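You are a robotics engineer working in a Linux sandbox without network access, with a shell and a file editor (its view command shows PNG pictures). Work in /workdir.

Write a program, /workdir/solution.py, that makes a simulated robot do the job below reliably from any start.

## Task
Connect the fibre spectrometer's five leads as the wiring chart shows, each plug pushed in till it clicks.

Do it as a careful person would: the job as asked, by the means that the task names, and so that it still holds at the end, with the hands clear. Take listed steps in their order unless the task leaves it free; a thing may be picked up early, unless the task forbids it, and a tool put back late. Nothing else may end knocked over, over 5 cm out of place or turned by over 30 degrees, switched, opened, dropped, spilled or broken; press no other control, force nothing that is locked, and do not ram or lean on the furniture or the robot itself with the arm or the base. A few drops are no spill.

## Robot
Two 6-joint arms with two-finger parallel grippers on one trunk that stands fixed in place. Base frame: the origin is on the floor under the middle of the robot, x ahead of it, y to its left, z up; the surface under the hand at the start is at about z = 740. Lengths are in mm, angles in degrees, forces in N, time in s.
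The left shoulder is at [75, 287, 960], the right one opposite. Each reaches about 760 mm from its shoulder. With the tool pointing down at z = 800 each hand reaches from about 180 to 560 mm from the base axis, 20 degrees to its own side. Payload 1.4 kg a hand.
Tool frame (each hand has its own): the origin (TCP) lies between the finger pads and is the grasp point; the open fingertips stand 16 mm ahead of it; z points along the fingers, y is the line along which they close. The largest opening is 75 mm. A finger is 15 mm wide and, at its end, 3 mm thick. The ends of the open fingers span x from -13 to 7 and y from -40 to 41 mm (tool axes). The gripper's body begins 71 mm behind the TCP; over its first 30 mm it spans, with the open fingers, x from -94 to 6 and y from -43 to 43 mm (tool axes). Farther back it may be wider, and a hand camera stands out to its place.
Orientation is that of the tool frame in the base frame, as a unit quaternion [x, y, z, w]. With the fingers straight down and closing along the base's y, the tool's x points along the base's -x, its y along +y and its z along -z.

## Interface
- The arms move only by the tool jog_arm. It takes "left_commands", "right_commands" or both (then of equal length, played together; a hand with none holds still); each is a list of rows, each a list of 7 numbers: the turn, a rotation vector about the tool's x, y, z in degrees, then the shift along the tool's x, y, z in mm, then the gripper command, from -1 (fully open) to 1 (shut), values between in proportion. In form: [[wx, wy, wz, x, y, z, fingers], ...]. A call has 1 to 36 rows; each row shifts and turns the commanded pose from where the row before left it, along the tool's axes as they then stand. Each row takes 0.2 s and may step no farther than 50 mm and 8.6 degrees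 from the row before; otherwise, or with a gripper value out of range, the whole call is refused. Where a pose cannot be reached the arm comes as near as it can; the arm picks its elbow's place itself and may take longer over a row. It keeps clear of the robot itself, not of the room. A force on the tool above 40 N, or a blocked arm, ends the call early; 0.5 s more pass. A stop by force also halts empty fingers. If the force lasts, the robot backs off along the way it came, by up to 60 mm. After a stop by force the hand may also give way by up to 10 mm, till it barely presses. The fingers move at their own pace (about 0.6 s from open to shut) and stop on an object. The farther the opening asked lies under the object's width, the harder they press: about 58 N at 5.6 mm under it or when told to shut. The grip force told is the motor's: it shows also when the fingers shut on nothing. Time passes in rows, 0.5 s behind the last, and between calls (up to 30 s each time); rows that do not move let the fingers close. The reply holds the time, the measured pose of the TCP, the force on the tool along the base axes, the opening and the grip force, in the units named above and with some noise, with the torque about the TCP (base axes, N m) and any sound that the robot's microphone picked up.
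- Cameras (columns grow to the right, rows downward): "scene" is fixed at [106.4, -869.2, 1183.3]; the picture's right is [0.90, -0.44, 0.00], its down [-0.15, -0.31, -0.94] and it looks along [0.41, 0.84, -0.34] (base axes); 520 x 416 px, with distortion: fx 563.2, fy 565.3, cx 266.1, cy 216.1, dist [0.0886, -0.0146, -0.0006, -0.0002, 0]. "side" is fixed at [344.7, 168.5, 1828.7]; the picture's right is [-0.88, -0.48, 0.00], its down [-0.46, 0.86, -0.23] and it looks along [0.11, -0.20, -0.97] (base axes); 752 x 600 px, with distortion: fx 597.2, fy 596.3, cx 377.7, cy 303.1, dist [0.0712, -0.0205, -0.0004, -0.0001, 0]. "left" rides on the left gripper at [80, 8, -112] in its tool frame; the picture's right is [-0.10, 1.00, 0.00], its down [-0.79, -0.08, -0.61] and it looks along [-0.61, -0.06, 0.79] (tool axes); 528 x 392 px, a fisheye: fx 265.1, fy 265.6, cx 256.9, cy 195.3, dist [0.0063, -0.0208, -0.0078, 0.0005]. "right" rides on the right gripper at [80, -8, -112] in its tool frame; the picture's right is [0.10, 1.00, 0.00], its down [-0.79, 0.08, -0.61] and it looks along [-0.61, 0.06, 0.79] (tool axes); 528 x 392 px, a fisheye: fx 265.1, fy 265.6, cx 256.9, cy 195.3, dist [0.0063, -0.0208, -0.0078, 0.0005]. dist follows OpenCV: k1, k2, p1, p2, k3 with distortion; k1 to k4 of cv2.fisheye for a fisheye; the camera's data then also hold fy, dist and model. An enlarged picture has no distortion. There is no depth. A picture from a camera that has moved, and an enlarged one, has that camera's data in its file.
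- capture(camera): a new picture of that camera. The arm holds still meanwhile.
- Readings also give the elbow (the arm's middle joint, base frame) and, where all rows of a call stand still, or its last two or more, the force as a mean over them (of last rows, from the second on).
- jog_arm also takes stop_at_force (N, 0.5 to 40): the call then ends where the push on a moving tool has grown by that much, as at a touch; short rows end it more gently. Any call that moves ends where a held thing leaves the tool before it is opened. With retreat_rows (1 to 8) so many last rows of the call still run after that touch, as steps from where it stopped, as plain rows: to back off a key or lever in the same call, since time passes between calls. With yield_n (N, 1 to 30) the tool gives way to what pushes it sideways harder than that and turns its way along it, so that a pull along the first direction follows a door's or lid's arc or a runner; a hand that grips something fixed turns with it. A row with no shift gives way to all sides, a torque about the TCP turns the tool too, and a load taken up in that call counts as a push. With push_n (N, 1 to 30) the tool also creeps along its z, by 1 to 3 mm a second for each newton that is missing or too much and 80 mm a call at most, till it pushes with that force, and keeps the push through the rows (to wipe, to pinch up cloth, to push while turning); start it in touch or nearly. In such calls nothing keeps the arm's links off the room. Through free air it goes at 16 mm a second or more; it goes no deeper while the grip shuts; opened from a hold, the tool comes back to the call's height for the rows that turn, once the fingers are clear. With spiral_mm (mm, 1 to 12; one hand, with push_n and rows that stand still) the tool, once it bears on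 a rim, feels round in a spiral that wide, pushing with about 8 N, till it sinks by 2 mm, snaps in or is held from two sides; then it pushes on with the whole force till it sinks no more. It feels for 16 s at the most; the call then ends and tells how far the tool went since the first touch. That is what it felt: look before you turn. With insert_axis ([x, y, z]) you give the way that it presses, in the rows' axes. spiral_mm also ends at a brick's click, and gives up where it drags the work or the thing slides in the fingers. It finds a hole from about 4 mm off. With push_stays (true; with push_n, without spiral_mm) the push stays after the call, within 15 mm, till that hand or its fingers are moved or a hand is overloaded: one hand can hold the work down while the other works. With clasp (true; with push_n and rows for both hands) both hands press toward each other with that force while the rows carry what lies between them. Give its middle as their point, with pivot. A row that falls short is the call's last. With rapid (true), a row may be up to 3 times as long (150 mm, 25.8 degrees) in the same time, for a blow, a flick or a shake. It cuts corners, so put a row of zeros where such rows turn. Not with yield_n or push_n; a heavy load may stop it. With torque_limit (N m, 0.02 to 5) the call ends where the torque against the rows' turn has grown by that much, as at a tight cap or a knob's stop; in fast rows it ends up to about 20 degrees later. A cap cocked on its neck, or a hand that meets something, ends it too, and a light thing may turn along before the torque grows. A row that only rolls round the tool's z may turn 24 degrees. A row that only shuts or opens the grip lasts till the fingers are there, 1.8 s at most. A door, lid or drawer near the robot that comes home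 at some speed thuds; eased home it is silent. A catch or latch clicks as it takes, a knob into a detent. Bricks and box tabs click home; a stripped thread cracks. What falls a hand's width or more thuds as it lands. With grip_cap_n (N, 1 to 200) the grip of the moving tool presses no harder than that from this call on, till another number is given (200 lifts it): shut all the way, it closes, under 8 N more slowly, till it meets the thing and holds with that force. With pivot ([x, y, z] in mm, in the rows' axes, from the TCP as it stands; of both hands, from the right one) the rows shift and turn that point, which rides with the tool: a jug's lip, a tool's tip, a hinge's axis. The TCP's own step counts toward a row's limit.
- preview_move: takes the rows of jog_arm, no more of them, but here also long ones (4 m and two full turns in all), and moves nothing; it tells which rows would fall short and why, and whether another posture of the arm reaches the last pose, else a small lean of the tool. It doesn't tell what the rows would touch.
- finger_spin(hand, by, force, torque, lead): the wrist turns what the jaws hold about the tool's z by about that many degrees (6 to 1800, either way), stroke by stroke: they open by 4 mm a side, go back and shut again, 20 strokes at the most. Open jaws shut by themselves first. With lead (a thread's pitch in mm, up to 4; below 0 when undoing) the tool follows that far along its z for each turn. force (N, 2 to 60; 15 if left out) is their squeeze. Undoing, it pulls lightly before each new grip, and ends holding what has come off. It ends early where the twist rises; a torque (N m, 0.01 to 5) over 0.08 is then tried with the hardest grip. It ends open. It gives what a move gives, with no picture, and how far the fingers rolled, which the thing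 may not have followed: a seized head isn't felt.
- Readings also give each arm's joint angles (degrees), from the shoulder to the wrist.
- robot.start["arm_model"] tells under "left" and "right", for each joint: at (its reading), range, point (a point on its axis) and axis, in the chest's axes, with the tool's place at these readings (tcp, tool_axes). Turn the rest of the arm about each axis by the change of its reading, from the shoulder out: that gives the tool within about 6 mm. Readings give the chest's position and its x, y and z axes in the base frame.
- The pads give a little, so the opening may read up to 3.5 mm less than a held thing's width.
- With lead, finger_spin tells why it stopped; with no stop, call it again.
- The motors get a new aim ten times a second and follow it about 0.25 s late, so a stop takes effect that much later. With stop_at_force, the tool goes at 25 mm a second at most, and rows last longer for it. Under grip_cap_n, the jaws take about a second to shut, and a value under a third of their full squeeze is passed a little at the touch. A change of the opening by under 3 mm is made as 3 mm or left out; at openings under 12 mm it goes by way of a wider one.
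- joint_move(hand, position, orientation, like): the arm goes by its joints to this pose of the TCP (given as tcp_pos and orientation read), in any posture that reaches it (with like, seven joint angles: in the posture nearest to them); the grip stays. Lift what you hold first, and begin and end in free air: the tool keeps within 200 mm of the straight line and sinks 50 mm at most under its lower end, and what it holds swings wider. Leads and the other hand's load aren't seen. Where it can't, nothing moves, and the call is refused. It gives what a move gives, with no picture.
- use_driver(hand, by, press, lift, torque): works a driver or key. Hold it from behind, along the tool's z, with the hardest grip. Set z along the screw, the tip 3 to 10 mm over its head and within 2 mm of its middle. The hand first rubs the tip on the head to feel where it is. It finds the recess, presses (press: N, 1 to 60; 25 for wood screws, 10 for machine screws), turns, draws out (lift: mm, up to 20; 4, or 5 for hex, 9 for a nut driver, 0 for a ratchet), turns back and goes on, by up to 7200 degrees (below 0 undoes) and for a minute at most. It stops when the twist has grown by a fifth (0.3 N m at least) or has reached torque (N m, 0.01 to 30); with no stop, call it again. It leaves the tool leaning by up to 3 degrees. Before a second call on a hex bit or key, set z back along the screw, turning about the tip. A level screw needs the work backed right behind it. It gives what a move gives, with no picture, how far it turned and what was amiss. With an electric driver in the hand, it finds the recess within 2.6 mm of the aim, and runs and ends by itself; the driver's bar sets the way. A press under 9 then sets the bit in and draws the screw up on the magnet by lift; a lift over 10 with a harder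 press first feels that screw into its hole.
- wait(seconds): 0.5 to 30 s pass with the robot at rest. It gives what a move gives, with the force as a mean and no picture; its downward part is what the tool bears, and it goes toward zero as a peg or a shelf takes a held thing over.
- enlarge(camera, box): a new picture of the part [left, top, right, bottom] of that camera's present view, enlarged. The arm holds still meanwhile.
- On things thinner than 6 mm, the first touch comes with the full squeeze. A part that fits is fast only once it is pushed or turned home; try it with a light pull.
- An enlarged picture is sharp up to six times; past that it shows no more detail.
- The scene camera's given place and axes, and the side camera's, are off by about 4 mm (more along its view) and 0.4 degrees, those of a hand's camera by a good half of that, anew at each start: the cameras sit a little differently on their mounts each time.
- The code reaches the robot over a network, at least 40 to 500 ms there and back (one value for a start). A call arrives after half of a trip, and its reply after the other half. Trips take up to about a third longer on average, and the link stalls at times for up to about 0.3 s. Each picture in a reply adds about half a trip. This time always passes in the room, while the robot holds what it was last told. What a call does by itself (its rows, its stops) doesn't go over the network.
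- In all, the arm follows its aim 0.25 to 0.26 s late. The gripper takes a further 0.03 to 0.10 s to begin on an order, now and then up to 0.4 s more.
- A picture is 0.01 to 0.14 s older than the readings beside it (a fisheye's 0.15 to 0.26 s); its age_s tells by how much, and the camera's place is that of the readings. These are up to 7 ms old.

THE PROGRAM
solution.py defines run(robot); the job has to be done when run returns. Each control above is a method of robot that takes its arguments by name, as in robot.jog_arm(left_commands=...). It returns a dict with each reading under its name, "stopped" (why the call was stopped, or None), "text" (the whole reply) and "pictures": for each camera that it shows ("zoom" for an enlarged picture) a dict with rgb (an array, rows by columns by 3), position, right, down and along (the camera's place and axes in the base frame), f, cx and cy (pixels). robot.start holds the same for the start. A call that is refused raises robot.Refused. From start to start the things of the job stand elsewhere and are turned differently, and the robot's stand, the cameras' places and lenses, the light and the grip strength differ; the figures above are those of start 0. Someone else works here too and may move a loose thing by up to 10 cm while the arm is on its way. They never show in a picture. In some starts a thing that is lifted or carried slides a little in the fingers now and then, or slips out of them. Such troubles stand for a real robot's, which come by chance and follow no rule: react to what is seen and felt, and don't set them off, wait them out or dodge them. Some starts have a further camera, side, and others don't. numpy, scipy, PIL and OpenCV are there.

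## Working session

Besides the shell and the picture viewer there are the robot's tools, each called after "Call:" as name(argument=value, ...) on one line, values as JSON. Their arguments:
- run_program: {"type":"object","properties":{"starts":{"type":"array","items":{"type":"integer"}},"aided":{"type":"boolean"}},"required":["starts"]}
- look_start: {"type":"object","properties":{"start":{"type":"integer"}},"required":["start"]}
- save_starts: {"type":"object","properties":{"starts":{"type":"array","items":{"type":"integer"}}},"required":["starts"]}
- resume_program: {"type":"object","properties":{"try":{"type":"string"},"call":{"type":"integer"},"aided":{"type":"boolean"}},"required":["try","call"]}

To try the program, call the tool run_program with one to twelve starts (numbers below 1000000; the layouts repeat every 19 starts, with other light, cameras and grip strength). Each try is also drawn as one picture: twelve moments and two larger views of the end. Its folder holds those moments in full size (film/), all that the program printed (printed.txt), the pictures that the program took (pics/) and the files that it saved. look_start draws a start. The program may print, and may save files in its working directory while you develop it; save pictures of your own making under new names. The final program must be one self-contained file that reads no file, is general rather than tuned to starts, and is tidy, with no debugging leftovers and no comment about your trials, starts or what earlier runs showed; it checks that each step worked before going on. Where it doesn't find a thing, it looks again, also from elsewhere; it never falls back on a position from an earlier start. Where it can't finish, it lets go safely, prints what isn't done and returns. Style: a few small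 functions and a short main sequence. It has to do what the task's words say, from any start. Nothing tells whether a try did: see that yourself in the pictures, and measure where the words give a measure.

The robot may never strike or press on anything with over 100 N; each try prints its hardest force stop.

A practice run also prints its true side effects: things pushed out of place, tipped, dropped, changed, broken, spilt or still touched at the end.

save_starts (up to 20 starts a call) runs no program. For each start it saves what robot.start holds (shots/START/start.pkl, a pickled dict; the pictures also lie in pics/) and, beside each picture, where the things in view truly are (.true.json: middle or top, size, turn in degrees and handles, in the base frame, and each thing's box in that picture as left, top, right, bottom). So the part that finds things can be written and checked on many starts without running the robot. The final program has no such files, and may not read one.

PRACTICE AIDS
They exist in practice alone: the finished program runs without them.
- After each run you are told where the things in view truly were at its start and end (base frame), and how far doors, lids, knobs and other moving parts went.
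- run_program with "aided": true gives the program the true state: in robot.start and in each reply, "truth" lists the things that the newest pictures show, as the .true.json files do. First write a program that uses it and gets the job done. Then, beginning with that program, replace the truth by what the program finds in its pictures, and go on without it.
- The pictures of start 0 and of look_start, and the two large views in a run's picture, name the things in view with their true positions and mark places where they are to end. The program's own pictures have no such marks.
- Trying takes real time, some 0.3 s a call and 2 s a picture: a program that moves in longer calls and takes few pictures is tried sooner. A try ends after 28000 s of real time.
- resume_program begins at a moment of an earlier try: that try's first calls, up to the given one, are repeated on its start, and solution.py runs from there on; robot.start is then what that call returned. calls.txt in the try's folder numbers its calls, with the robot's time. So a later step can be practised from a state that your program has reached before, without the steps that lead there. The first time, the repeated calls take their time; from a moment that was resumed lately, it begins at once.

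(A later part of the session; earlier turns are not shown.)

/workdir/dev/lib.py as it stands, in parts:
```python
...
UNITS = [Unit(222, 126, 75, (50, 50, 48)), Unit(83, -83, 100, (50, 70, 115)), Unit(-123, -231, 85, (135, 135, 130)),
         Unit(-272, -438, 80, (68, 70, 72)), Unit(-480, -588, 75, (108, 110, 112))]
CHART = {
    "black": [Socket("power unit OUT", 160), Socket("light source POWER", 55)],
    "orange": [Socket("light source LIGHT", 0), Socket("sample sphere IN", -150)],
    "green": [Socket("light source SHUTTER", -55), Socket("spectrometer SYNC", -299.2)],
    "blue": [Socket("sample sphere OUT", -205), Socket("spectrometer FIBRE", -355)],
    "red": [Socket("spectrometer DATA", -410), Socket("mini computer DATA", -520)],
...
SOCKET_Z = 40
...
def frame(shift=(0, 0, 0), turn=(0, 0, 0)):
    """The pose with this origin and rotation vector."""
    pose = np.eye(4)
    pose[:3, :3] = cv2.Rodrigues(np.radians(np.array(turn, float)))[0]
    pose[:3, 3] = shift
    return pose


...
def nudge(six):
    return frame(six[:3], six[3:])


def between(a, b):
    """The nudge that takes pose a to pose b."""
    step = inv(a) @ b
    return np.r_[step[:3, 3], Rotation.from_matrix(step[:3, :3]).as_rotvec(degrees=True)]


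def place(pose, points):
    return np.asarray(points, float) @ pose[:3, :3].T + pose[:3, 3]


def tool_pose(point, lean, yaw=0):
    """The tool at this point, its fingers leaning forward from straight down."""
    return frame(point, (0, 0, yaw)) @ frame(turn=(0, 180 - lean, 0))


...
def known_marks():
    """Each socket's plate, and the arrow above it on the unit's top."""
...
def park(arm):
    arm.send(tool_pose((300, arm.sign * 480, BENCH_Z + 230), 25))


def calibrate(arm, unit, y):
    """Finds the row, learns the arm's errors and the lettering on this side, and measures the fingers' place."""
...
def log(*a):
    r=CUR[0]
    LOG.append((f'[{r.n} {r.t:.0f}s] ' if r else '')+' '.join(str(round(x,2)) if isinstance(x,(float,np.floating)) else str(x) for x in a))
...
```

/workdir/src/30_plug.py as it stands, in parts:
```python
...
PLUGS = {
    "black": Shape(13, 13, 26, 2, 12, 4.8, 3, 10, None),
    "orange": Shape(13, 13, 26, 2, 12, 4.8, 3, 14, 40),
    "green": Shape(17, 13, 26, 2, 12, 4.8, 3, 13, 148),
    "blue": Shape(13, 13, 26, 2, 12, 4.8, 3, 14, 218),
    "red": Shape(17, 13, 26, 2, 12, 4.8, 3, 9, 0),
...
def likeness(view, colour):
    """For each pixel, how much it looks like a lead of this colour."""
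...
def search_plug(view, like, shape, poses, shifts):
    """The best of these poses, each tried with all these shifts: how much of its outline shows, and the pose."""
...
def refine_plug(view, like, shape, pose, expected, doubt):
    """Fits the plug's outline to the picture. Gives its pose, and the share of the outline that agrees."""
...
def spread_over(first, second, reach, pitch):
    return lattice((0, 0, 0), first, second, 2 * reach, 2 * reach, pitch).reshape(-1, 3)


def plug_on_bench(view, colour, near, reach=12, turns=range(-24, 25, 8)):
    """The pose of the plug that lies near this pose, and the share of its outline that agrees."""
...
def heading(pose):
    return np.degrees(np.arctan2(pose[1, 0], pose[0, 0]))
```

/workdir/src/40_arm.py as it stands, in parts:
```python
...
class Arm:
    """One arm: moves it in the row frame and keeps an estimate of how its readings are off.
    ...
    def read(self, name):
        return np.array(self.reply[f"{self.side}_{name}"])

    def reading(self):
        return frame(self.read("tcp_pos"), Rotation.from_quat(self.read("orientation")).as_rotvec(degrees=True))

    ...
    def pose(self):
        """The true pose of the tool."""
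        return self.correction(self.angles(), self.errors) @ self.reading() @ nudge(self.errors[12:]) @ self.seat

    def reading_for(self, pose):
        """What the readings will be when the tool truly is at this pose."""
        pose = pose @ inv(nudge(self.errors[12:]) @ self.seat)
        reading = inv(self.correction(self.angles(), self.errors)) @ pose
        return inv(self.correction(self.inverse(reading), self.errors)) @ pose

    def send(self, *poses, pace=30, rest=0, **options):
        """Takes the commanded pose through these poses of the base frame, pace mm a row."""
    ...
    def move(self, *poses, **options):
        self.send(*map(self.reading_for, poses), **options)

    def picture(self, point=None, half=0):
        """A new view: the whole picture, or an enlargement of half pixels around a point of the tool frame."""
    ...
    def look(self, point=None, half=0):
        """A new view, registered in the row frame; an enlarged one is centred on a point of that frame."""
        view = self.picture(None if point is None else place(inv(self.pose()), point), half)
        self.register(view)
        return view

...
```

```bash
cd /workdir && cat dev/build.py dev/hooks.py dev/rec.py dev/replay.py dev/grid.py dev/x_shape.py dev/cal2.py dev/tr.py
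```

```text
import sys,glob,re
main=sys.argv[1] if len(sys.argv)>1 else None
src=''.join(open(f).read() for f in sorted(glob.glob('/workdir/src/[0-9]*.py')))
if main=='final':
    src=''.join(l for l in src.splitlines(True) if not l.rstrip().endswith('# DEV')).rstrip()+'\n'
else:
    open('/workdir/dev/lib.py','w').write(src+open('/workdir/dev/hooks.py').read())
    src+=open('/workdir/dev/hooks.py').read()+(open(main).read() if main else '')+open('/workdir/dev/rec.py').read()
open('/workdir/solution.py','w').write(src)

np.set_printoptions(suppress=True,precision=2,linewidth=200)
LOG=[]
CUR=[None]
def log(*a):
    r=CUR[0]
    LOG.append((f'[{r.n} {r.t:.0f}s] ' if r else '')+' '.join(str(round(x,2)) if isinstance(x,(float,np.floating)) else str(x) for x in a))
def dbg(*a,**k): pass
def truth(colour=None):
    r=CUR[0]
    return [(t['centre'],t['yaw']+90,t['tilt']) for t in (r.truth or []) if t['name']==f'{colour} plug']

import pickle as _pk, traceback as _tb, time as _tm
class _Rec:
    def __init__(s,robot):
        s.robot=robot; s.start=robot.start; s.Refused=robot.Refused; s.n=0; s.t=0; s.truth=robot.start.get('truth')
        s.f=open('rec.pkl','wb'); s.put('start',{},robot.start)
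    def put(s,name,k,r):
        if isinstance(r,dict): r=dict(r,pictures={c:{a:b for a,b in p.items() if a!='rgb'} for c,p in r['pictures'].items()})
        _pk.dump((name,k,r),s.f); s.f.flush()
    def __getattr__(s,name):
        def call(**k):
            s.n+=1
            try: r=getattr(s.robot,name)(**k)
            except s.robot.Refused as e:
                s.put(name,k,str(e)); log('REFUSED',name,e); raise
            s.put(name,k,r); s.t=r.get('clock',s.t); s.truth=r.get('truth')
            return r
        return call
_run=run
def run(robot):
    CUR[0]=r=_Rec(robot); t=_tm.time()
    try: _run(r)
    except Exception: log(_tb.format_exc()); print('CRASH',_tb.format_exc()[-600:])
    finally:
        log('real',_tm.time()-t,'cpu',_tm.process_time())
        open('log.txt','w').write('\n'.join(LOG)+'\n')
import pickle,cv2,sys,os,numpy as np
def calls(d):
    out=[]
    with open(d+'/rec.pkl','rb') as f:
        while True:
            try: out.append(pickle.load(f))
            except EOFError: break
    n=-1; ids=sorted({int(f.split('_')[0]) for f in os.listdir(d+'/pics')})
    for _,_,r in out:
        if isinstance(r,dict) and r['pictures']: n+=1; r['_n']=ids[min(n,len(ids)-1)]
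    return out
def withpics(d,i,r):
    r=dict(r,pictures={c:dict(p,rgb=cv2.imread(f'{d}/pics/{r["_n"]:03d}_{c}.png')[...,::-1].copy()) for c,p in r['pictures'].items()}); return r
class End(BaseException): pass
class Replay:
    class Refused(Exception): pass
    def __init__(s,d,stop=10**9):
        s.d=d; s.c=calls(d); s.start=withpics(d,0,s.c[0][2]); s.n=0; s.t=0; s.truth=None; s.stop=stop
    def __getattr__(s,name):
        def call(**k):
            s.n+=1
            if s.n>=min(len(s.c),s.stop): raise End('end')
            n,k0,r=s.c[s.n]
            if n!=name: raise End(f'diverged at {s.n}: {name} vs {n}')
            if isinstance(r,str): raise s.Refused(r)
            s.t=r.get('clock',s.t); s.truth=r.get('truth')
            return withpics(s.d,s.n,r)
        return call
def module(path):
    import types; m=types.ModuleType('sol'); exec(compile(open(path).read(),path,'exec'),m.__dict__); return m
def replay(d,m,stop=10**9):
    m.CUR[0]=r=Replay(d,stop)
    try: m._run(r)
    except End as e: m.log(e)
    return r
import sys,cv2,numpy as np
def grid(ims,cols,w,h,out):
    def pad(i):
        if i.ndim==2: i=cv2.cvtColor(i,cv2.COLOR_GRAY2BGR)
        s=min(w/i.shape[1],h/i.shape[0]); i=cv2.resize(i,(int(i.shape[1]*s),int(i.shape[0]*s)),interpolation=cv2.INTER_AREA if s<1 else cv2.INTER_CUBIC); o=np.zeros((h,w,3),np.uint8); o[:i.shape[0],:i.shape[1]]=i; return o
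    ims=[pad(i) for i in ims]
    while len(ims)%cols: ims.append(ims[0]*0)
    cv2.imwrite(out,np.vstack([np.hstack(ims[i:i+cols]) for i in range(0,len(ims),cols)]))
if __name__=='__main__':
    grid([cv2.imread(f) for f in sys.argv[4:]],int(sys.argv[1]),int(sys.argv[2]),int(sys.argv[3]),'/workdir/view/a.jpg')
def run(robot):
    marks=known_marks()
    L,R=Arm(robot,'left',marks),Arm(robot,'right',marks)
    T=[t for t in robot.start['truth'] if 'plug' in t['name']]
    park(R)
    for a,unit,cols in ((L,UNITS[1],('black','orange','green')),(R,UNITS[3],('blue','red'))):
        calibrate(a,unit,180 if a is L else float(inv(L.base)[1,3]-355))
        log(a.side,'base',a.base[:3,3],a.errors,a.seat[:3,3],a.white,len(marks))
        B=a.base@nudge(a.errors[6:12])
        for c in cols:
            t=min([t for t in T if c in t['name']],key=lambda t:abs(t['centre'][0]-430))
            near=frame((*place(B,t['centre'])[:2],6.5),(0,0,t['yaw']+90))@frame((13,0,0))
            for lean,yaw,h in ((15,0,30),(15,60,30),(15,-60,30),(40,-45*a.sign,25),(40,0,25)):
                a.move(tool_pose(place(near,(-13,0,0))+[-15*np.cos(np.radians(yaw)),-15*np.sin(np.radians(yaw)),h+25],lean,yaw),rest=2)
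                v=a.look(); z=a.look(place(near,(-15,0,0)),45)
                near,share=plug_on_bench(z,c,near,20)
                log(c,v.agreeing,v.step,between(np.eye(4),near),share)
        park(a)
from replay import *
from grid import grid
from scipy.optimize import least_squares
import copy
d='/workdir/runs/007_start8'
m=module(d+'/solution.py'); pob=m.plug_on_bench; D={}
def p2(v,c,*a,**k):
    r=pob(v,c,*a,**k); D.setdefault(c,[]).append((v,r[0])); return r
m.plug_on_bench=p2; replay(d,m)
globals().update({k:v for k,v in m.__dict__.items() if not k.startswith('__')})
ims=[]
for c,obs in D.items():
    sh=PLUGS[c]; x0=np.mean([between(np.eye(4),p) for v,p in obs],0); x0[3:5]=0; P0=nudge(x0)
    x=np.zeros(13+6*len(obs)); likes=[likeness(v,c) for v,p in obs]; V0=[v.pose.copy() for v,p in obs]
    S=lambda x:Shape(*(np.array(sh[:7])+x[:7]),*sh[7:])
    pose=lambda x,i:P0@nudge(x[7:13])@nudge(x[13+6*i:19+6*i])
    for reach in (2.5,2,1.5,1,.7,.5):
        E=[]
        for i,(v,p) in enumerate(obs):
            pts,n=outline(v,S(x),pose(x,i),.4); px=v.pixels(place(pose(x,i),pts)); dist,ok=find_edges(v,likes[i],px,n,reach*v.scale(P0[:3,3]))
            E.append((px+dist[:,None]*n)[ok])
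        def f(x):
            out=[]
            for i,(v,p) in enumerate(obs):
                H=[cv2.convexHull(v.pixels(place(pose(x,i),q)).astype(np.float32)) for q in surfaces(S(x))[:2]]
                out+=[max(cv2.pointPolygonTest(h,e.tolist(),True) for h in H) for e in E[i]]
            return np.array(out)[:,None]/1.5
        x,_=fit(f,np.diag(np.r_[[2]*7,3,3,3,2,2,3,[.3,.3,.3,.2,.2,.2]*len(obs)])**2,(reach*2,reach),x)
    print(c,np.array(S(x)[:7]),between(np.eye(4),P0@nudge(x[7:13])),np.median(abs(f(x)))*1.5,x[13:].reshape(-1,6).std(0))
    for i in (0,1,3):
        v=obs[i][0]; im=np.clip(v.rgb*1.5,0,255).astype(np.uint8)[...,::-1].copy()
        pts,n=outline(v,S(x),pose(x,i),.6)
        for q in v.pixels(place(pose(x,i),pts)): cv2.circle(im,(int(q[0]*16),int(q[1]*16)),16,(0,255,255),-1,cv2.LINE_AA,4)
        for k in (5,10,15):
            q=v.pixels(place(pose(x,i),(k,0,0))); cv2.circle(im,(int(q[0]),int(q[1])),2,(255,0,255),-1)
        ims.append(im)
grid(ims[0::3]+ims[1::3],5,380,380,'/workdir/view/a.jpg')
import json,glob
names=set()
for s in range(20):
    T={}
    for f in glob.glob(f'shots/{s}/pics/*.true.json'):
        for t in json.load(open(f))['things']:
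            names.add(t['name'])
            T[(t['name'],tuple(t['centre']))]=t
    print(s,' '.join(f"{t['name'][:3]}({t['centre'][0]:.0f},{t['centre'][1]:.0f},{t['centre'][2]:.0f},{t['yaw']+90:.0f},{t['tilt']})" for k,t in sorted(T.items()) if 'plug' in t['name']))
print(names)
```

```bash
cd /workdir && python3 dev/tr.py && ls runs/007_start8 runs/007_start8/pics | head -80 && cat runs/007_start8/log.txt | head -40
```

```text
0 bla(508,245,746,9,90) bla(524,150,746,9,90) blu(454,-148,746,23,90) blu(490,-236,747,21,89) gre(498,15,746,5,90) gre(506,-80,746,5,90) ora(400,73,746,1,90) ora(400,169,747,1,89) red(492,-380,746,-9,90) red(507,-286,746,-7,90)
1 bla(504,504,746,7,90) bla(516,409,746,7,90) blu(477,-65,746,13,90) blu(498,-158,746,13,90) gre(373,-69,747,-22,89) gre(409,20,746,-22,90) ora(490,71,746,-6,90) ora(501,166,746,-6,90) red(484,-346,746,-16,90) red(510,-253,746,-16,90)
2 bla(421,439,746,7,90) bla(433,344,746,7,90) blu(457,-3,746,16,90) blu(484,-96,746,16,90) gre(485,39,746,0,90) gre(485,135,746,0,90) ora(523,326,746,1,90) ora(524,230,746,1,90) red(359,-194,746,-23,90) red(397,-106,746,-23,90)
3 bla(375,455,746,18,90) bla(406,364,746,17,90) blu(425,-164,746,-16,90) blu(453,-72,747,-15,90) gre(412,92,746,25,90) gre(453,5,746,25,90) ora(350,175,746,-22,90) ora(387,262,746,-18,90) red(513,-307,746,-15,90) red(537,-214,746,-15,90)
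4 bla(442,320,746,-32,90) bla(493,401,746,-32,90) blu(519,-159,746,-16,90) blu(544,-66,746,-16,90) gre(486,-4,746,-5,90) gre(495,91,746,-5,90) ora(422,35,746,-10,90) ora(446,130,746,-11,90) red(515,-348,746,-7,90) red(526,-252,746,-7,90)
5 bla(351,400,746,37,90) bla(409,323,746,37,90) blu(522,-174,746,-1,90) blu(524,-78,746,-1,90) gre(484,122,746,12,90) gre(504,28,746,12,90) ora(490,333,746,6,90) ora(499,237,746,6,90) red(447,-191,746,20,90) red(480,-281,746,20,90)
6 bla(329,400,746,-16,90) bla(356,492,746,-16,90) blu(425,-19,746,21,90) blu(459,-108,746,21,90) gre(405,146,746,18,90) gre(435,54,746,18,90) ora(374,209,746,-3,90) ora(379,305,746,-3,90) red(452,-249,746,29,90) red(499,-333,746,29,90)
7 bla(447,304,746,-37,90) bla(505,381,746,-37,90) blu(511,-242,746,23,90) blu(548,-330,746,23,90) gre(424,-104,746,-15,90) gre(449,-12,746,-15,90) ora(400,162,746,6,90) ora(409,66,746,6,90) red(475,-468,746,-5,90) red(483,-372,746,-5,90)
8 bla(397,346,746,-37,90) bla(455,423,746,-37,90) blu(435,-53,746,3,90) blu(440,-149,746,3,90) gre(439,105,746,4,90) gre(446,9,746,4,90) ora(372,295,746,13,90) ora(394,202,746,13,90) red(381,-234,746,14,90) red(405,-327,746,14,90)
9 bla(433,362,746,-23,90) bla(472,450,746,-23,90) blu(462,-47,746,9,90) blu(477,-142,746,9,90) gre(480,-2,746,-9,90) gre(495,92,746,-9,90) ora(461,275,746,15,90) ora(485,182,746,15,90) red(381,-85,747,4,90) red(388,-181,746,4,90)
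10 bla(458,376,746,38,90) bla(517,301,746,38,90) blu(464,-162,746,-35,90) blu(519,-83,746,-35,90) gre(517,-6,746,-20,90) gre(549,84,746,-20,90) ora(443,271,746,16,90) ora(469,179,746,16,90) red(424,-232,746,6,90) red(433,-327,746,6,90)
11 bla(384,414,746,39,90) bla(444,339,746,39,90) blu(407,-177,746,-6,90) blu(416,-82,746,-6,90) gre(357,-124,746,-2,90) gre(361,-28,746,-2,90) ora(354,25,746,-35,90) ora(409,104,746,-35,90) red(421,-329,746,28,90) red(465,-414,746,28,90)
12 bla(419,473,746,26,90) bla(459,386,746,20,90) blu(440,-132,746,-24,90) blu(479,-45,746,-24,90) gre(469,46,746,-2,90) gre(473,142,746,-2,90) ora(460,206,746,-16,90) ora(486,297,746,-11,90) red(507,-303,746,-13,90) red(529,-210,746,-13,90)
13 bla(371,300,746,-28,90) bla(417,384,746,-28,90) blu(448,-239,746,-9,90) blu(462,-144,746,-9,90) gre(406,49,746,18,90) gre(436,-42,746,18,90) ora(439,130,746,-12,90) ora(459,224,746,-12,90) red(439,-386,746,-11,90) red(457,-292,746,-11,90)
14 bla(470,408,746,-23,90) bla(508,496,746,-23,90) blu(446,-6,746,7,90) blu(464,-101,746,8,90) gre(383,126,746,23,90) gre(419,35,746,24,90) ora(466,153,746,-5,90) ora(475,248,746,-5,90) red(455,-288,746,-2,90) red(458,-192,746,-2,90)
15 bla(409,92,746,-3,90) bla(414,187,746,-3,90) blu(427,-155,746,2,90) blu(429,-251,746,1,90) gre(345,-14,746,25,90) gre(389,-98,746,24,90) ora(385,52,746,18,90) ora(415,-40,746,18,90) red(363,-467,746,-17,90) red(392,-375,746,-17,90)
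16 bla(363,341,746,-16,90) bla(389,434,746,-16,90) blu(471,-153,746,-19,90) blu(501,-62,746,-19,90) gre(392,-76,746,-26,90) gre(444,7,746,-30,90) ora(393,185,746,-10,90) ora(410,280,746,-10,90) red(494,-259,746,16,90) red(520,-351,746,16,90)
17 bla(387,287,746,-32,90) bla(438,369,746,-32,90) blu(440,-268,746,-13,90) blu(462,-175,746,-13,90) gre(468,-69,746,-25,90) gre(510,18,746,-25,90) ora(371,182,746,37,90) ora(426,102,746,38,90) red(489,-446,746,-27,90) red(532,-360,746,-27,90)
18 bla(418,360,746,8,90) bla(431,265,746,8,90) blu(480,-149,746,-5,90) blu(488,-53,746,-5,90) gre(403,-89,746,-22,90) gre(439,0,746,-22,90) ora(362,151,746,12,90) ora(382,57,746,12,90) red(434,-338,746,18,90) red(463,-429,746,18,90)
19 bla(508,245,746,9,90) bla(524,150,746,9,90) blu(454,-148,746,23,90) blu(490,-236,747,21,89) gre(498,15,746,5,90) gre(506,-80,746,5,90) ora(400,73,746,1,90) ora(400,169,747,1,89) red(492,-380,746,-9,90) red(507,-286,746,-7,90)
{'shutter lead', 'blue plug', 'green plug', 'black plug', 'orange plug', 'power lead', 'data lead', 'fibre lead', 'red plug'}
runs/007_start8:
calls.txt
film
film.png
log.txt
pics
printed.txt
rec.pkl
solution.py

runs/007_start8/pics:
000_left.json
000_left.png
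000_right.json
000_right.png
000_scene.json
000_scene.png
000_side.json
000_side.png
004_left.json
004_left.png
006_left.json
006_left.png
009_left.json
009_left.png
011_left.json
011_left.png
012_zoom.json
012_zoom.png
014_left.json
014_left.png
015_zoom.json
015_zoom.png
018_left.json
018_left.png
019_zoom.json
019_zoom.png
021_left.json
021_left.png
022_zoom.json
022_zoom.png
024_left.json
024_left.png
027_left.json
027_left.png
029_zoom.json
029_zoom.png
032_left.json
032_left.png
033_zoom.json
033_zoom.png
035_left.json
035_left.png
036_zoom.json
036_zoom.png
039_left.json
039_left.png
040_zoom.json
040_zoom.png
042_left.json
042_left.png
043_zoom.json
043_zoom.png
046_left.json
046_left.png
047_zoom.json
047_zoom.png
049_left.json
049_left.png
050_zoom.json
050_zoom.png
053_left.json
053_left.png
054_zoom.json
054_zoom.png
057_left.json
057_left.png
058_zoom.json
058_zoom.png
060_left.json
[25 28s] tip 0.91 0.05 -2.22
[25 28s] tip 0.97 0.61 -1.83
[25 28s] left base [-512.   -236.59 -740.  ] [ 0.09  0.78 -0.04  0.37  0.32  6.1  21.97  8.19 -0.48  0.03 -0.99 -0.37 -0.07  0.05  0.04 -0.05  0.   -0.03] [2.28 0.38 0.07] [1.12 1.03 0.86] 66
[28 31s] black 36 [-0.03  0.34  0.38  0.01 -0.06 -0.26] [-37.34 179.21   5.58   0.5   -4.88 -38.7 ] 0.78
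[31 34s] black 7 [-0.23  0.27  0.18  0.06  0.01 -0.1 ] [-38.26 179.7    5.49  -0.91   1.64 -36.95] 0.87
[34 40s] black 16 [-0.39  0.29  0.94  0.    0.1  -0.01] [-37.4  177.28   4.24  -2.56  -1.46 -36.1 ] 0.74
[37 42s] black 16 [ 0.02 -0.75 -0.99  0.09  0.08  0.02] [-36.02 177.12   5.3   -1.66  -2.86 -35.56] 0.75
[40 45s] black 36 [ 0.12 -0.09 -0.91  0.05  0.09 -0.04] [-40.62 179.64   7.38   2.86  -3.19 -38.97] 0.71
[43 48s] orange 33 [ 0.32  1.11  1.52 -0.04 -0.1  -0.14] [-97.84 -30.54   4.98  -0.36  -0.35  13.59] 0.89
[46 51s] orange 15 [ 0.44  1.5   0.73  0.18 -0.18 -0.23] [-99.69 -29.94   6.16   2.05  -0.82  12.64] 0.85
[49 57s] orange 25 [-0.14  0.45  0.68 -0.01  0.21  0.11] [-98.55 -31.52   5.24  -8.53  -1.19  13.85] 0.88
[52 59s] orange 30 [-0.15  0.04 -0.12  0.2   0.07  0.17] [-98.2  -31.38   6.02   3.09  -0.54  15.  ] 0.9
[55 62s] orange 44 [ 1.16  0.43 -0.22 -0.07 -0.05 -0.11] [-96.89 -30.24   5.54   0.69  -4.52  15.28] 0.82
[58 65s] green 27 [ 0.52  1.35  1.73  0.17  0.29 -0.13] [ -53.23 -129.27    6.01   -1.34   -0.66    4.7 ] 0.84
[61 68s] green 27 [-1.19  0.23  0.13 -0.12  0.03 -0.13] [ -53.32 -129.15    5.99  -11.61   -6.59   -0.37] 0.82
[64 74s] green 22 [-0.57  0.26  0.65  0.11  0.21  0.16] [ -53.14 -130.05    5.73    7.91   -1.03    5.68] 0.84
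[67 76s] green 24 [ 0.26 -0.35 -1.07  0.15 -0.2   0.11] [ -53.04 -129.77    6.04    1.58   -1.6     6.53] 0.85
[70 79s] green 30 [ 0.53  0.46  0.57  0.1   0.22 -0.04] [ -51.14 -129.28    5.36    0.43   -4.17    5.81] 0.86
[95 110s] tip 0.95 1.83 1.77
[95 110s] tip 0.79 3.25 1.33
[97 112s] tip 0.96 1.88 1.67
[97 112s] tip 0.91 3.19 1.2
[97 112s] right base [-512.  -256.8 -740. ] [-0.07  1.03 -1.17  4.77  1.25 -0.43 26.46 19.26 -6.88  0.15 -0.63  0.89 -0.03 -0.01  0.01  0.03  0.01  0.01] [ 0.04  2.36 -2.89] [1.1  1.03 0.87] 101
[100 115s] blue 33 [ 0.91  0.39  0.03 -0.01 -0.17  0.01] [ -58.19 -287.17    6.52   -0.36    1.52    2.27] 0.79
[103 119s] blue 15 [-2.13  0.89  0.2   0.16 -0.03 -0.36] [ -58.16 -287.45    5.93    7.2    -1.06    1.81] 0.84
[106 124s] blue 31 [0.12 0.86 0.16 0.41 0.15 0.23] [ -56.99 -289.15    5.36   -6.42   -0.97    3.8 ] 0.86
[109 129s] blue 33 [-0.46  1.07  1.08  0.35 -0.33 -0.26] [ -56.27 -286.14    5.39   -1.39   -2.02   -0.09] 0.86
[112 132s] blue 43 [ 0.19  0.22  0.18  0.05 -0.26  0.09] [ -55.97 -287.07    5.59   -0.29   -2.26    2.01] 0.84
[115 136s] red 33 [ 0.55  0.92  0.32  0.19  0.1  -0.09] [ -84.4  -558.27    5.61   -0.39   -0.38   14.97] 0.81
[118 139s] red 9 [-0.64  2.67  1.04  0.49 -0.13 -0.28] [ -85.34 -556.92    4.82   -0.97   -1.63   13.39] 0.88
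[121 144s] red 9 [-0.84 -0.21 -0.58  0.27  0.15  0.16] [ -83.7  -559.95    5.11    6.64   -0.64   16.26] 0.85
[124 150s] red 19 [-0.26  1.39  1.8   0.44 -0.07 -0.27] [ -85.29 -558.08    6.49   -1.81   -4.32    9.91] 0.79
[127 152s] red 39 [-0.71  0.42 -0.44  0.    0.03  0.21] [ -83.14 -558.13    5.96    0.66   -3.09   16.02] 0.9
[128 155s] real 165.45 cpu 12.19
```

View /workdir/start0/pics/000_side.png

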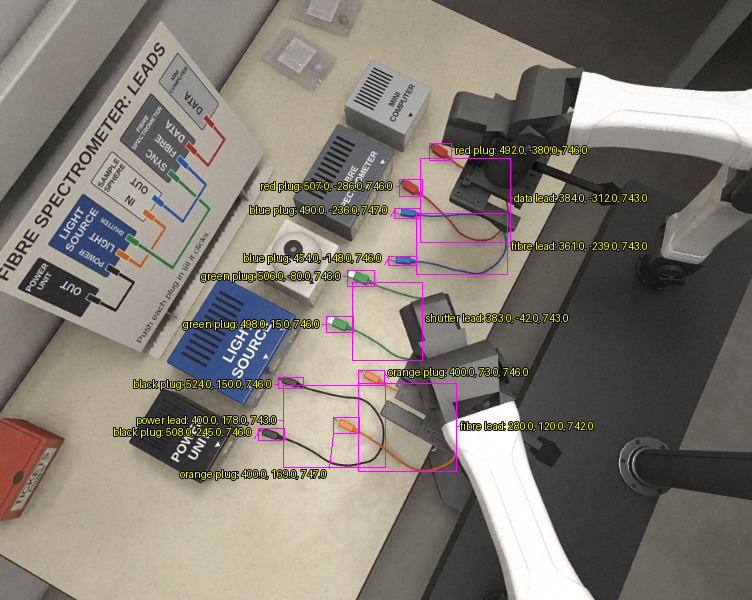

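```bash
cd /workdir && python3 - <<'E'
import re
p='src/30_plug.py'; s=open(p).read()
s=s.replace('26, 2, 12, 4.8, 3,','28, 2.6, 10, 4.5, 3,')
open(p,'w').write(s)
E
cat > dev/x_ins.py <<'E'
GRIP=tool_pose((-22,0,11),40)
def settle(a,pose,tol=0.5,tries=3):
    a.move(pose,rest=1)
    for _ in range(tries):
        miss=pose[:3,3]-a.pose()[:3,3]
        log('settle',miss,between(pose,a.pose())[3:])
        if norm(miss)<tol: break
        a.send(a.command@inv(a.reading())@a.reading_for(pose),rest=1)
def inhand(a,c,exp,reach=6):
    v=a.picture(place(exp,(-16,0,0)),42); like=likeness(v,c); sh=PLUGS[c]
    sc,p=search_plug(v,like,sh,[exp@frame((-14,0,0),(0,t,0))@frame((14,0,0)) for t in (-8,-4,0,4,8)],spread_over(exp[:3,1],exp[:3,2],reach,.7))
    p,share=refine_plug(v,like,sh,p,exp,(2,1.5,2,1,5,1.5))
    log('inhand',sc,share,between(inv(GRIP),p))
    return p
def run(robot):
    marks=known_marks()
    L,R=Arm(robot,'left',marks),Arm(robot,'right',marks)
    T=[t for t in robot.start['truth'] if 'plug' in t['name']]
    park(R); a=L
    calibrate(a,UNITS[1],180)
    B=a.base@nudge(a.errors[6:12])
    for c in ('orange','green','black'):
        t=max([t for t in T if c in t['name']],key=lambda t:t['centre'][1])
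        near=frame((*place(B,t['centre'])[:2],6.5),(0,0,t['yaw']+90))@frame((13,0,0))
        a.fingers=0.
        a.move(tool_pose(place(near,(-28,0,55)),15,heading(near)),rest=2)
        v=a.look(); z=a.look(place(near,(-15,0,0)),45)
        near,share=plug_on_bench(z,c,near,20)
        log(c,between(np.eye(4),near),share)
        flat=frame((*near[:2,3],6.5),(0,0,heading(near)))
        settle(a,frame((0,0,25))@flat@GRIP,1,1); v=a.look(); z=a.look(place(near,(-15,0,0)),45)
        near,share=plug_on_bench(z,c,near,8)
        log(c,v.agreeing,v.step,between(np.eye(4),near),share)
        flat=frame((*near[:2,3],6.5),(0,0,heading(near)))
        settle(a,frame((0,0,5))@flat@GRIP,1,2)
        a.send(a.command@inv(a.reading())@a.reading_for(flat@GRIP),rest=1)
        v=a.look(); log('down',v.step,between(flat@GRIP,a.pose()),a.read('ft_force'))
        exp=inv(a.pose())@flat
        log('exp',between(inv(GRIP),exp))
        a.fingers=1.; a.send(rest=4); log('gap',a.read('finger_gap'))
        e=between(inv(GRIP),exp); exp=inv(GRIP)@nudge(e*[1,0,1,0,1,0])
        a.move(frame((0,0,40))@flat@GRIP,tool_pose(place(flat,(-28,0,70)),15,heading(flat)),rest=2)
        held=inhand(a,c,exp)
        S=frame((0,CHART[c][0].y,SOCKET_Z))
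        for back in (30,PLUGS[c].nose+4):
            goal=S@frame((-back,0,0))@inv(held)
            if back==30: a.move(frame((-10,0,40))@goal)
            settle(a,goal); v=a.look(); z=a.look(S[:3,3],75); log('look',v.agreeing,v.step,z.agreeing,z.step)
            inhand(a,c,held)
        settle(a,goal)
        for k in range(20):
            a.send(frame((1.5,0,0))@a.command,rest=2)
            log(k,between(S,a.pose()@held),a.read('ft_force'),a.reply['stopped'],[(q,a.reply[q]) for q in a.reply if 'sound' in q or 'hear' in q])
            if k in (4,10): a.picture(place(held,(-16,0,0)),60)
            if abs(a.read('ft_force')[0])>28: break
        log(a.reply['text'])
        inhand(a,c,held)
        a.fingers=0.; a.send(rest=4)
        a.move(frame((-15,0,40))@a.pose(),frame((-40,0,80))@a.pose(),rest=2); a.look(S[:3,3],50)
    park(a)
E
python3 dev/build.py dev/x_ins.py
```

```text
(no output)
```

Call:
run_program(starts=[8], aided=true)

```text
start 8: the program ran to its end; ended at 189 s after 198 calls; force stops 1, the hardest at 40 N; side effects: none; picture: runs/008_start8/film.png
truly, at the start (base frame, mm): power lead middle [332.0, 455.0, 743.0]; black plug middle [455.0, 423.0, 746.0], turned -127.0 degrees; black plug middle [397.0, 346.0, 746.0], turned -127.0 degrees; fibre lead middle [266.0, 220.0, 743.0]; orange plug middle [372.0, 295.0, 746.0], turned -77.0 degrees; orange plug middle [394.0, 202.0, 746.0], turned -77.0 degrees; shutter lead middle [324.0, 48.0, 743.0]; green plug middle [439.0, 105.0, 746.0], turned -86.0 degrees; green plug middle [446.0, 9.0, 746.0], turned -86.0 degrees; fibre lead middle [318.0, -106.0, 743.0]; blue plug middle [435.0, -53.0, 746.0], turned -87.0 degrees; blue plug middle [440.0, -149.0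, 746.0], turned -87.0 degrees; data lead middle [280.0, -310.0, 743.0]; red plug middle [381.0, -234.0, 746.0], turned -76.0 degrees; red plug middle [405.0, -327.0, 746.0], turned -76.0 degrees
truly, at the end (base frame, mm): power lead middle [348.0, 427.0, 752.0]; black plug middle [490.0, 395.0, 781.0], turned -90.0 degrees; black plug middle [397.0, 345.0, 746.0], turned -123.0 degrees; fibre lead middle [327.0, 227.0, 748.0]; orange plug middle [482.0, 235.0, 777.0], turned -91.0 degrees; orange plug middle [395.0, 201.0, 746.0], turned -73.0 degrees; shutter lead middle [353.0, 107.0, 751.0]; green plug middle [488.0, 180.0, 781.0], turned -90.0 degrees; green plug middle [447.0, 10.0, 746.0], turned -97.0 degrees; fibre lead middle [318.0, -106.0, 743.0]; blue plug middle [435.0, -53.0, 746.0], turned -87.0 degrees; blue plug middle [440.0, -149.0, 746.0], turned -87.0 degrees; data lead middle [280.0, -310.0, 743.0]; red plug middle [381.0, -234.0, 746.0], turned -76.0 degrees; red plug middle [405.0, -327.0, 746.0], turned -76.0 degrees
```

```bash
cd /workdir && cat runs/008_start8/log.txt | cut -c1-330
```

```text
[25 28s] tip 0.95 0.09 -2.26
[25 28s] tip 0.98 0.6 -1.83
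[28 31s] orange [-121.37   63.5     6.76    0.1    -0.1    13.47] 1.0
[29 33s] settle [ 1.25 -0.03 -0.73] [ 0.22 -0.09  0.04]
[32 34s] orange 26 [ 0.5   0.34 -0.26  0.12  0.11 -0.01] [-121.53   63.65    7.12    0.34   -0.23   13.36] 0.92
[33 36s] settle [1.54 1.05 0.62] [0.07 0.17 0.02]
[34 36s] settle [ 0.03 -0.47 -0.15] [ 0.06  0.06 -0.1 ]
[36 37s] down [ 0.03  0.44 -0.29 -0.01 -0.29  0.05] [-0.81 -0.94 -0.87  0.09  0.18  0.06] [0.8 0.5 0.9]
[36 37s] exp [-0.03  0.99 -1.12  0.03 -0.18  0.11]
[37 39s] gap 12.0
[39 42s] inhand 0.82 0.62 [-1.   -0.21 -8.67 -0.38 14.98  0.03]
[41 45s] settle [1.88 0.69 0.04] [-0.01  0.02 -0.39]
[42 46s] settle [-0.45  0.36 -0.69] [-0.06  0.38  0.28]
[43 47s] settle [-0.01  0.06 -0.53] [-0.1  -0.03  0.17]
[46 48s] look 46 [-0.15  0.31 -0.42  0.06 -0.18  0.19] 13 [-0.1  -0.04  0.07 -0.02  0.02 -0.  ]
[47 48s] inhand 1.0 0.61 [-0.43 -0.03 -8.09  0.48 17.3   0.1 ]
[48 49s] settle [ 1.26 -0.61 -1.22] [ 0.2   0.28 -0.03]
[49 50s] settle [0.74 0.3  1.33] [ 0.02 -0.09  0.06]
[50 51s] settle [-1.08  0.18  0.83] [-0.31  0.16 -0.04]
[53 52s] look 44 [ 1.04 -0.38 -0.18  0.1   0.12  0.02] 12 [-0.02  0.02  0.04 -0.    0.   -0.  ]
[54 52s] inhand 1.0 0.86 [  6.16  -0.04 -10.68   0.62  16.82   0.27]
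[55 54s] settle [ 1.65 -0.3   0.69] [-0.06  0.25  0.08]
[56 55s] settle [-0.18  0.38  0.07] [ 0.01 -0.   -0.08]
[57 56s] 0 [-16.01   0.21   0.76  -0.04  -0.15   0.18] [-0.7  0.2  0.5] None []
[58 57s] 1 [-14.25  -0.42   1.34  -0.09  -0.26   0.03] [-0.7  0.2  0.4] None []
[59 58s] 2 [-12.35  -0.32   0.83  -0.15  -0.26   0.13] [ 0.2  0.3 -0.1] None []
[60 59s] 3 [-11.71   0.31  -0.56  -0.16  -0.     0.14] [-1.8 -0.8  0.5] None []
[61 60s] 4 [-11.82   0.34  -1.82  -0.09   0.5    0.07] [-2.7 -0.3  1.3] None []
[63 62s] 5 [-11.73   0.26  -3.26  -0.08   0.76   0.08] [-3.4 -0.3 -0.6] None []
[64 63s] 6 [-11.87   0.65  -3.94  -0.02   1.1   -0.01] [-4.5 -0.9  1.5] None []
[65 64s] 7 [-11.87   0.81  -4.57   0.09   1.37   0.06] [-5.4  0.   2.8] None []
[66 65s] 8 [-11.83   0.61  -6.05   0.15   1.62  -0.03] [-6.6  0.3  2.2] None []
[67 66s] 9 [-11.68   0.93  -7.96   0.17   2.17   0.01] [-4.1 -0.2  0.6] None []
[68 68s] 10 [-10.95   1.28  -9.15   0.22   2.38  -0.1 ] [-3.6 -0.9 -0.4] None []
[70 69s] 11 [-10.06   1.6  -10.2    0.27   2.68   0.07] [-0.1  0.9 -3.5] None []
[71 70s] 12 [ -8.99   1.82 -10.64   0.27   2.79   0.08] [-9.9  1.4  5.1] None []
[72 71s] 13 [ -8.93   1.8  -10.49   0.32   2.93  -0.02] [-10.6   0.7   5.4] None []
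[73 72s] 14 [ -8.64   2.13 -10.84   0.58   3.29  -0.01] [-15.8   0.5  11.8] None []
[74 74s] 15 [ -8.22   2.4  -11.04   0.65   3.38  -0.1 ] [-22.3   0.6  16. ] None []
[75 75s] 16 [ -8.     2.34 -11.34   0.75   3.63  -0.04] [-27.4   2.4  21.5] None []
[76 76s] 17 [ -7.79   2.63 -11.42   0.75   3.63  -0.03] [-29.1  -0.4  21.2] None []
[76 76s] clock: 75.8
left_tcp_pos: [474.7, 237.2, 784.5]
left_orientation: [0.049, 0.899, 0.029, 0.434]
left_ft_force: [-29.1, -0.4, 21.2]
left_mean force: [-29.51, 0.46, 22.53]
left_wrist_torque: [-0.09, -0.6, 0.01]
left_finger_gap: 12.0
left_gripper_force: 51.1
left_joint angles: [12.5, 28.3, 0.0, 137.8, -36.9, 100.3, 1.4]
left_elbow: [202.1, 267.7, 1192.1]
right_tcp_pos: [298.9, -481.4, 969.7]
right_orientation: [0.001, 0.976, -0.002, 0.216]
right_ft_force: [0.1, -0.4, 0.6]
right_mean force: [-0.02, 0.13, -0.37]
right_wrist_torque: [-0.03, 0.0, -0.01]
right_finger_gap: 75.0
right_gripper_force: 0.0
right_joint angles: [-40.9, -4.4, 0.0, 111.4, 53.5, 74.1, -38.0]
right_elbow: [60.0, -299.9, 1222.9]
left joints allow a turn about the tool's z of: [120.0, -120.0]
chest position: [-0.9, -0.2, 960.1]
chest axes: [[1.0, 0.0, 0.001], [0.0, 1.0, 0.0002], [-0.001, -0.0002, 1.0]]
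[77 76s] inhand 1.0 0.76 [  4.26  -0.02 -10.9    0.37  18.9    0.21]
[83 82s] green [ -52.19 -129.36    5.56   -0.77   -2.      4.25] 0.89
[84 84s] settle [ 2.67 -0.03  0.99] [0.18 0.3  0.09]
[87 85s] green 27 [-0.21 -0.59 -0.4   0.14 -0.02  0.08] [ -51.57 -129.68    6.08    0.02   -0.9     4.2 ] 0.89
[88 86s] settle [ 1.24 -0.84 -1.06] [-0.03 -0.2  -0.07]
[89 87s] settle [0.09 0.43 0.95] [-0.14 -0.05 -0.02]
[92 89s] down [ 0.88  0.23  0.82  0.02  0.01 -0.03] [-1.62  0.37  0.03 -0.11 -0.18 -0.05] [ 0.2 -0.5  0.1]
[92 89s] exp [-1.3  -0.42 -1.08 -0.05  0.18 -0.11]
[93 91s] gap 16.0
[95 93s] inhand 0.74 0.79 [-1.73 -0.54 -1.31 -0.13 -0.33 -0.9 ]
[97 96s] settle [ 2.29 -1.83  0.2 ] [-0.09  0.26 -0.01]
[98 97s] settle [-1.37  1.   -0.88] [ 0.04 -0.09 -0.05]
[99 98s] settle [ 0.7  -0.21  0.69] [-0.09  0.15 -0.01]
[102 99s] look 33 [ 0.23 -0.28 -0.53 -0.07 -0.24  0.12] 5 [-0.07 -0.14  0.01 -0.05  0.01  0.01]
[103 99s] inhand 0.9 0.58 [-3.82 -0.17 -5.28 -0.59 11.34 -0.16]
[104 100s] settle [ 1.8  -0.87  0.2 ] [ 0.   -0.2   0.09]
[105 101s] settle [-0.06  0.55 -0.61] [ 0.18  0.22 -0.  ]
[106 102s] settle [-0.06 -0.27 -0.1 ] [-0.15  0.32 -0.25]
[108 102s] look 31 [ 0.27 -0.06 -0.06  0.01 -0.09 -0.03] 4 [ 0.04 -0.07  0.01 -0.03 -0.01  0.  ]
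[109 102s] inhand 0.92 0.57 [-3.94 -0.26 -5.12 -0.37 10.77 -0.43]
[110 104s] settle [ 2.09 -0.23  1.06] [ 0.08  0.56 -0.15]
[111 105s] settle [ 1.16 -0.19  0.67] [-0.24  0.2  -0.04]
[112 106s] settle [ 0.03 -0.23 -0.44] [ 0.14 -0.29 -0.06]
[113 107s] 0 [-15.02  -0.65   1.29  -0.27  -0.4   -0.08] [-0.7  0.7 -0.2] None []
[114 108s] 1 [-12.02  -0.53   2.39  -0.31  -0.64   0.04] [-1.6  0.2  0.2] None []
[115 109s] 2 [-10.97   0.09   1.86  -0.32  -0.63   0.04] [-0.6  0.8 -0.1] None []
[116 110s] 3 [-9.85 -0.1   1.54 -0.2  -0.27  0.1 ] [-2.1  0.   0.2] None []
[117 112s] 4 [-9.73  0.23  1.64 -0.26 -0.13 -0.03] [-2.3  0.4  0. ] None []
[119 113s] 5 [-9.13 -0.21  0.03 -0.21  0.2  -0.12] [-2.   0.8 -0.7] None []
[120 114s] 6 [-8.58 -0.27 -0.34 -0.09  0.34 -0.06] [-1.5  0.1  1.9] None []
[121 115s] 7 [-7.95 -0.11 -0.44  0.16  0.45 -0.09] [-4.5  0.8  2. ] None []
[122 116s] 8 [-6.48  0.35 -0.76  0.31  0.35 -0.15] [-7.2  0.2  5.4] None []
[123 117s] 9 [-5.58  0.64 -0.48  0.19  0.56 -0.19] [-3.8  0.6  2.6] None []
[124 119s] 10 [-4.72  0.71 -0.41  0.16  0.57 -0.07] [-6.6  0.7  4.7] None []
[126 120s] 11 [-4.55  0.73 -0.59  0.32  0.92 -0.12] [-6.8  0.1  6.2] None []
[127 121s] 12 [-3.11  1.06 -0.93  0.2   0.97 -0.15] [-8.7  0.7  9.9] None []
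[128 122s] 13 [-2.76  1.26 -1.02  0.36  1.33 -0.2 ] [-10.9  -0.1  10.4] None []
[129 123s] 14 [-2.67  1.31 -1.04  0.36  1.43 -0.19] [-10.    0.9  11. ] None []
[130 124s] 15 [-2.14  1.24 -1.23  0.53  1.68 -0.24] [-12.6   0.4  13.3] None []
[131 126s] 16 [-2.07  1.29 -1.37  0.6   1.8  -0.09] [-13.8   0.   14.8] None []
[132 127s] 17 [-1.92  1.55 -1.54  0.64  2.05 -0.18] [-15.8  -0.3  17. ] None []
[133 128s] 18 [-1.9   1.49 -1.61  0.62  2.53 -0.06] [-16.4   0.9  16.1] None []
[134 129s] 19 [-1.7   1.96 -2.24  0.64  3.   -0.03] [-19.2   1.9  20.5] None []
[134 129s] clock: 129.1
left_tcp_pos: [486.2, 181.4, 791.3]
left_orientation: [0.041, 0.948, 0.022, 0.314]
left_ft_force: [-19.2, 1.9, 20.5]
left_mean force: [-19.66, 2.26, 21.56]
left_wrist_torque: [-0.25, -0.44, 0.02]
left_finger_gap: 16.0
left_gripper_force: 50.7
left_joint angles: [19.1, 31.5, 0.0, 115.8, -2.1, 102.1, 10.3]
left_elbow: [208.9, 247.8, 1185.1]
right_tcp_pos: [299.1, -481.3, 970.0]
right_orientation: [0.0, 0.976, -0.002, 0.216]
right_ft_force: [-0.2, 0.2, 0.2]
right_mean force: [0.2, 0.0, 0.04]
right_wrist_torque: [0.02, 0.01, 0.0]
right_finger_gap: 75.0
right_gripper_force: 0.0
right_joint angles: [-40.9, -4.4, 0.0, 111.4, 53.5, 74.1, -38.1]
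right_elbow: [60.0, -299.9, 1222.9]
left joints allow a turn about the tool's z of: [130.0, -110.0]
chest position: [-0.9, -0.1, 960.1]
chest axes: [[1.0, 0.0, 0.0008], [0.0, 1.0, 0.0001], [-0.0008, -0.0001, 1.0]]
[135 129s] inhand 0.89 0.55 [-4.65 -0.22 -5.82 -0.06 12.75 -0.52]
[141 135s] black [-37.3  178.23   5.35  -2.88   0.05 -37.51] 0.98
[142 137s] settle [-2.6   1.45  1.1 ] [-0.47 -1.07  0.12]
[145 138s] black 15 [-0.9   0.26  0.98  0.13  0.01  0.02] [-36.46 177.47   5.84  -1.47  -0.6  -37.33] 0.94
[146 139s] settle [-3.31  0.9  -0.1 ] [-0.04 -0.91  0.1 ]
[147 140s] settle [-0.13  0.47 -0.09] [-0.12 -0.03 -0.11]
[149 141s] down [-0.14  0.32  0.27  0.03  0.02  0.07] [ 0.18  0.12 -1.12 -0.04  0.06 -0.12] [ 0.  -0.6  0.4]
[149 141s] exp [ 0.88 -0.16 -0.72  0.04 -0.06 -0.12]
[150 143s] gap 12.0
[152 145s] inhand 0.78 0.89 [ 0.44 -0.37 -0.51  0.43 -0.98 -0.38]
[154 149s] settle [-2.69  1.13  1.32] [ 0.42 -1.04 -0.24]
[155 150s] settle [-0.05 -0.04  1.21] [ 0.1   0.14 -0.26]
[156 150s] settle [-0.47 -0.13 -1.07] [-0.11 -0.1  -0.18]
[159 152s] look 28 [-0.18  0.1  -0.61  0.09  0.09 -0.05] 7 [ 0.04 -0.16  0.1  -0.03 -0.02 -0.01]
[160 152s] inhand 0.67 0.72 [ 1.92 -0.4  -1.26 -0.17  4.39 -0.21]
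[161 153s] settle [-3.63 -0.26 -0.04] [ 0.15 -0.91  0.02]
[162 154s] settle [0.58 0.07 0.59] [ 0.34  0.07 -0.3 ]
[163 155s] settle [0.19 1.09 0.71] [-0.07  0.07 -0.03]
[166 156s] look 27 [ 0.32 -0.26 -0.35  0.09  0.03 -0.12] 5 [ 0.08 -0.03  0.01 -0.01 -0.02 -0.  ]
[167 156s] inhand 0.66 0.69 [ 1.23 -0.38 -0.7   0.84 -0.91 -0.25]
[168 157s] settle [-3.18  0.35 -0.09] [ 0.21 -0.73 -0.31]
[169 158s] settle [-0.46  1.54  0.98] [ 0.1  -0.23 -0.15]
[170 159s] settle [0.84 0.33 0.39] [-0.31  0.11  0.11]
[172 162s] 0 [-12.24   0.56   1.18   0.27   0.12  -0.17] [-2.  -0.7  1.1] None []
[173 163s] 1 [-10.87   1.31   1.72   0.27   0.11  -0.17] [-0.1 -0.2 -0.1] None []
[174 164s] 2 [-8.78  1.37  2.11  0.29  0.11 -0.17] [-1.4 -0.3  0.2] None []
[175 165s] 3 [-7.69  1.06  2.22  0.32  0.11 -0.29] [-1.  -0.5  0.1] None []
[176 166s] 4 [-6.32  1.23  1.37  0.11  0.1  -0.36] [-0.1  0.6  0.4] None []
[178 168s] 5 [-5.82  1.58  0.67  0.19  0.11 -0.21] [-1.1  0.4  0.1] None []
[179 169s] 6 [-5.49  1.13  0.39  0.02  0.36 -0.4 ] [-3.  -0.4 -0.5] None []
[180 170s] 7 [-5.   -0.02 -0.82 -0.22  0.59 -0.37] [-3.5 -1.1  0.8] None []
[181 171s] 8 [-4.67 -0.4  -0.88 -0.27  0.74 -0.5 ] [-4.2 -1.   2.1] None []
[182 172s] 9 [-3.65 -0.77 -0.8  -0.41  0.95 -0.44] [-4.5 -0.3  4.5] None []
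[183 173s] 10 [-3.57 -0.87 -0.53 -0.4   1.1  -0.43] [-3.9 -0.6  1.6] None []
[185 174s] 11 [-2.58 -1.03 -0.75 -0.5   1.46 -0.47] [-6.3 -0.3  5.5] None []
[186 176s] 12 [-2.16 -1.07 -0.76 -0.48  1.57 -0.46] [-7.  -0.3  6.2] None []
[187 177s] 13 [-1.26 -1.11 -1.37 -0.5   1.93 -0.35] [-9.1 -0.8  9.1] None []
[188 178s] 14 [-0.54 -1.17 -1.27 -0.59  2.18 -0.38] [-9.9  0.  10.3] None []
[189 179s] 15 [-0.27 -0.95 -1.4  -0.62  2.3  -0.27] [-11.5  -0.1  10.8] None []
[190 180s] 16 [-0.1  -1.24 -1.35 -0.72  2.55 -0.3 ] [-10.5   0.3  10.4] None []
[191 181s] 17 [ 1.43 -1.17 -1.55 -0.6   2.54 -0.26] [-9.4  0.4 10. ] None []
[192 183s] 18 [ 2.26 -1.24 -1.41 -0.6   2.65 -0.27] [-11.2  -0.5  10.4] None [('heard', 'snap')]
[193 184s] 19 [ 3.22 -1.17 -1.57 -0.69  2.91 -0.3 ] [-12.9  -1.4  12.8] None []
[193 184s] clock: 183.8
left_tcp_pos: [488.4, 396.0, 791.5]
left_orientation: [0.045, 0.949, 0.009, 0.312]
left_ft_force: [-12.9, -1.4, 12.8]
left_mean force: [-13.15, -0.45, 12.58]
left_wrist_torque: [-0.03, -0.31, -0.14]
left_finger_gap: 12.0
left_gripper_force: 51.3
left_joint angles: [-14.4, 30.4, 0.0, 117.7, -3.4, 80.9, -16.9]
left_elbow: [208.9, 337.9, 1188.1]
right_tcp_pos: [299.1, -481.6, 970.1]
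right_orientation: [0.0, 0.976, -0.002, 0.216]
right_ft_force: [-0.3, -0.6, 0.4]
right_mean force: [-0.03, 0.09, 0.07]
right_wrist_torque: [-0.03, 0.0, -0.01]
right_finger_gap: 75.0
right_gripper_force: 0.1
right_joint angles: [-40.9, -4.4, 0.0, 111.4, 53.5, 74.1, -38.1]
right_elbow: [60.0, -299.9, 1222.9]
left joints allow a turn about the tool's z of: [100.0, -140.0]
chest position: [-0.3, 0.0, 960.0]
chest axes: [[1.0, 0.0, 0.0005], [0.0, 1.0, 0.0002], [-0.0005, -0.0002, 1.0]]
stops so far: 1, the hardest at 40 N
[194 184s] inhand 0.65 0.39 [ -1.45  -0.66   9.36   1.13 -16.19  -0.81]
[198 189s] real 293.39 cpu 6.75
```

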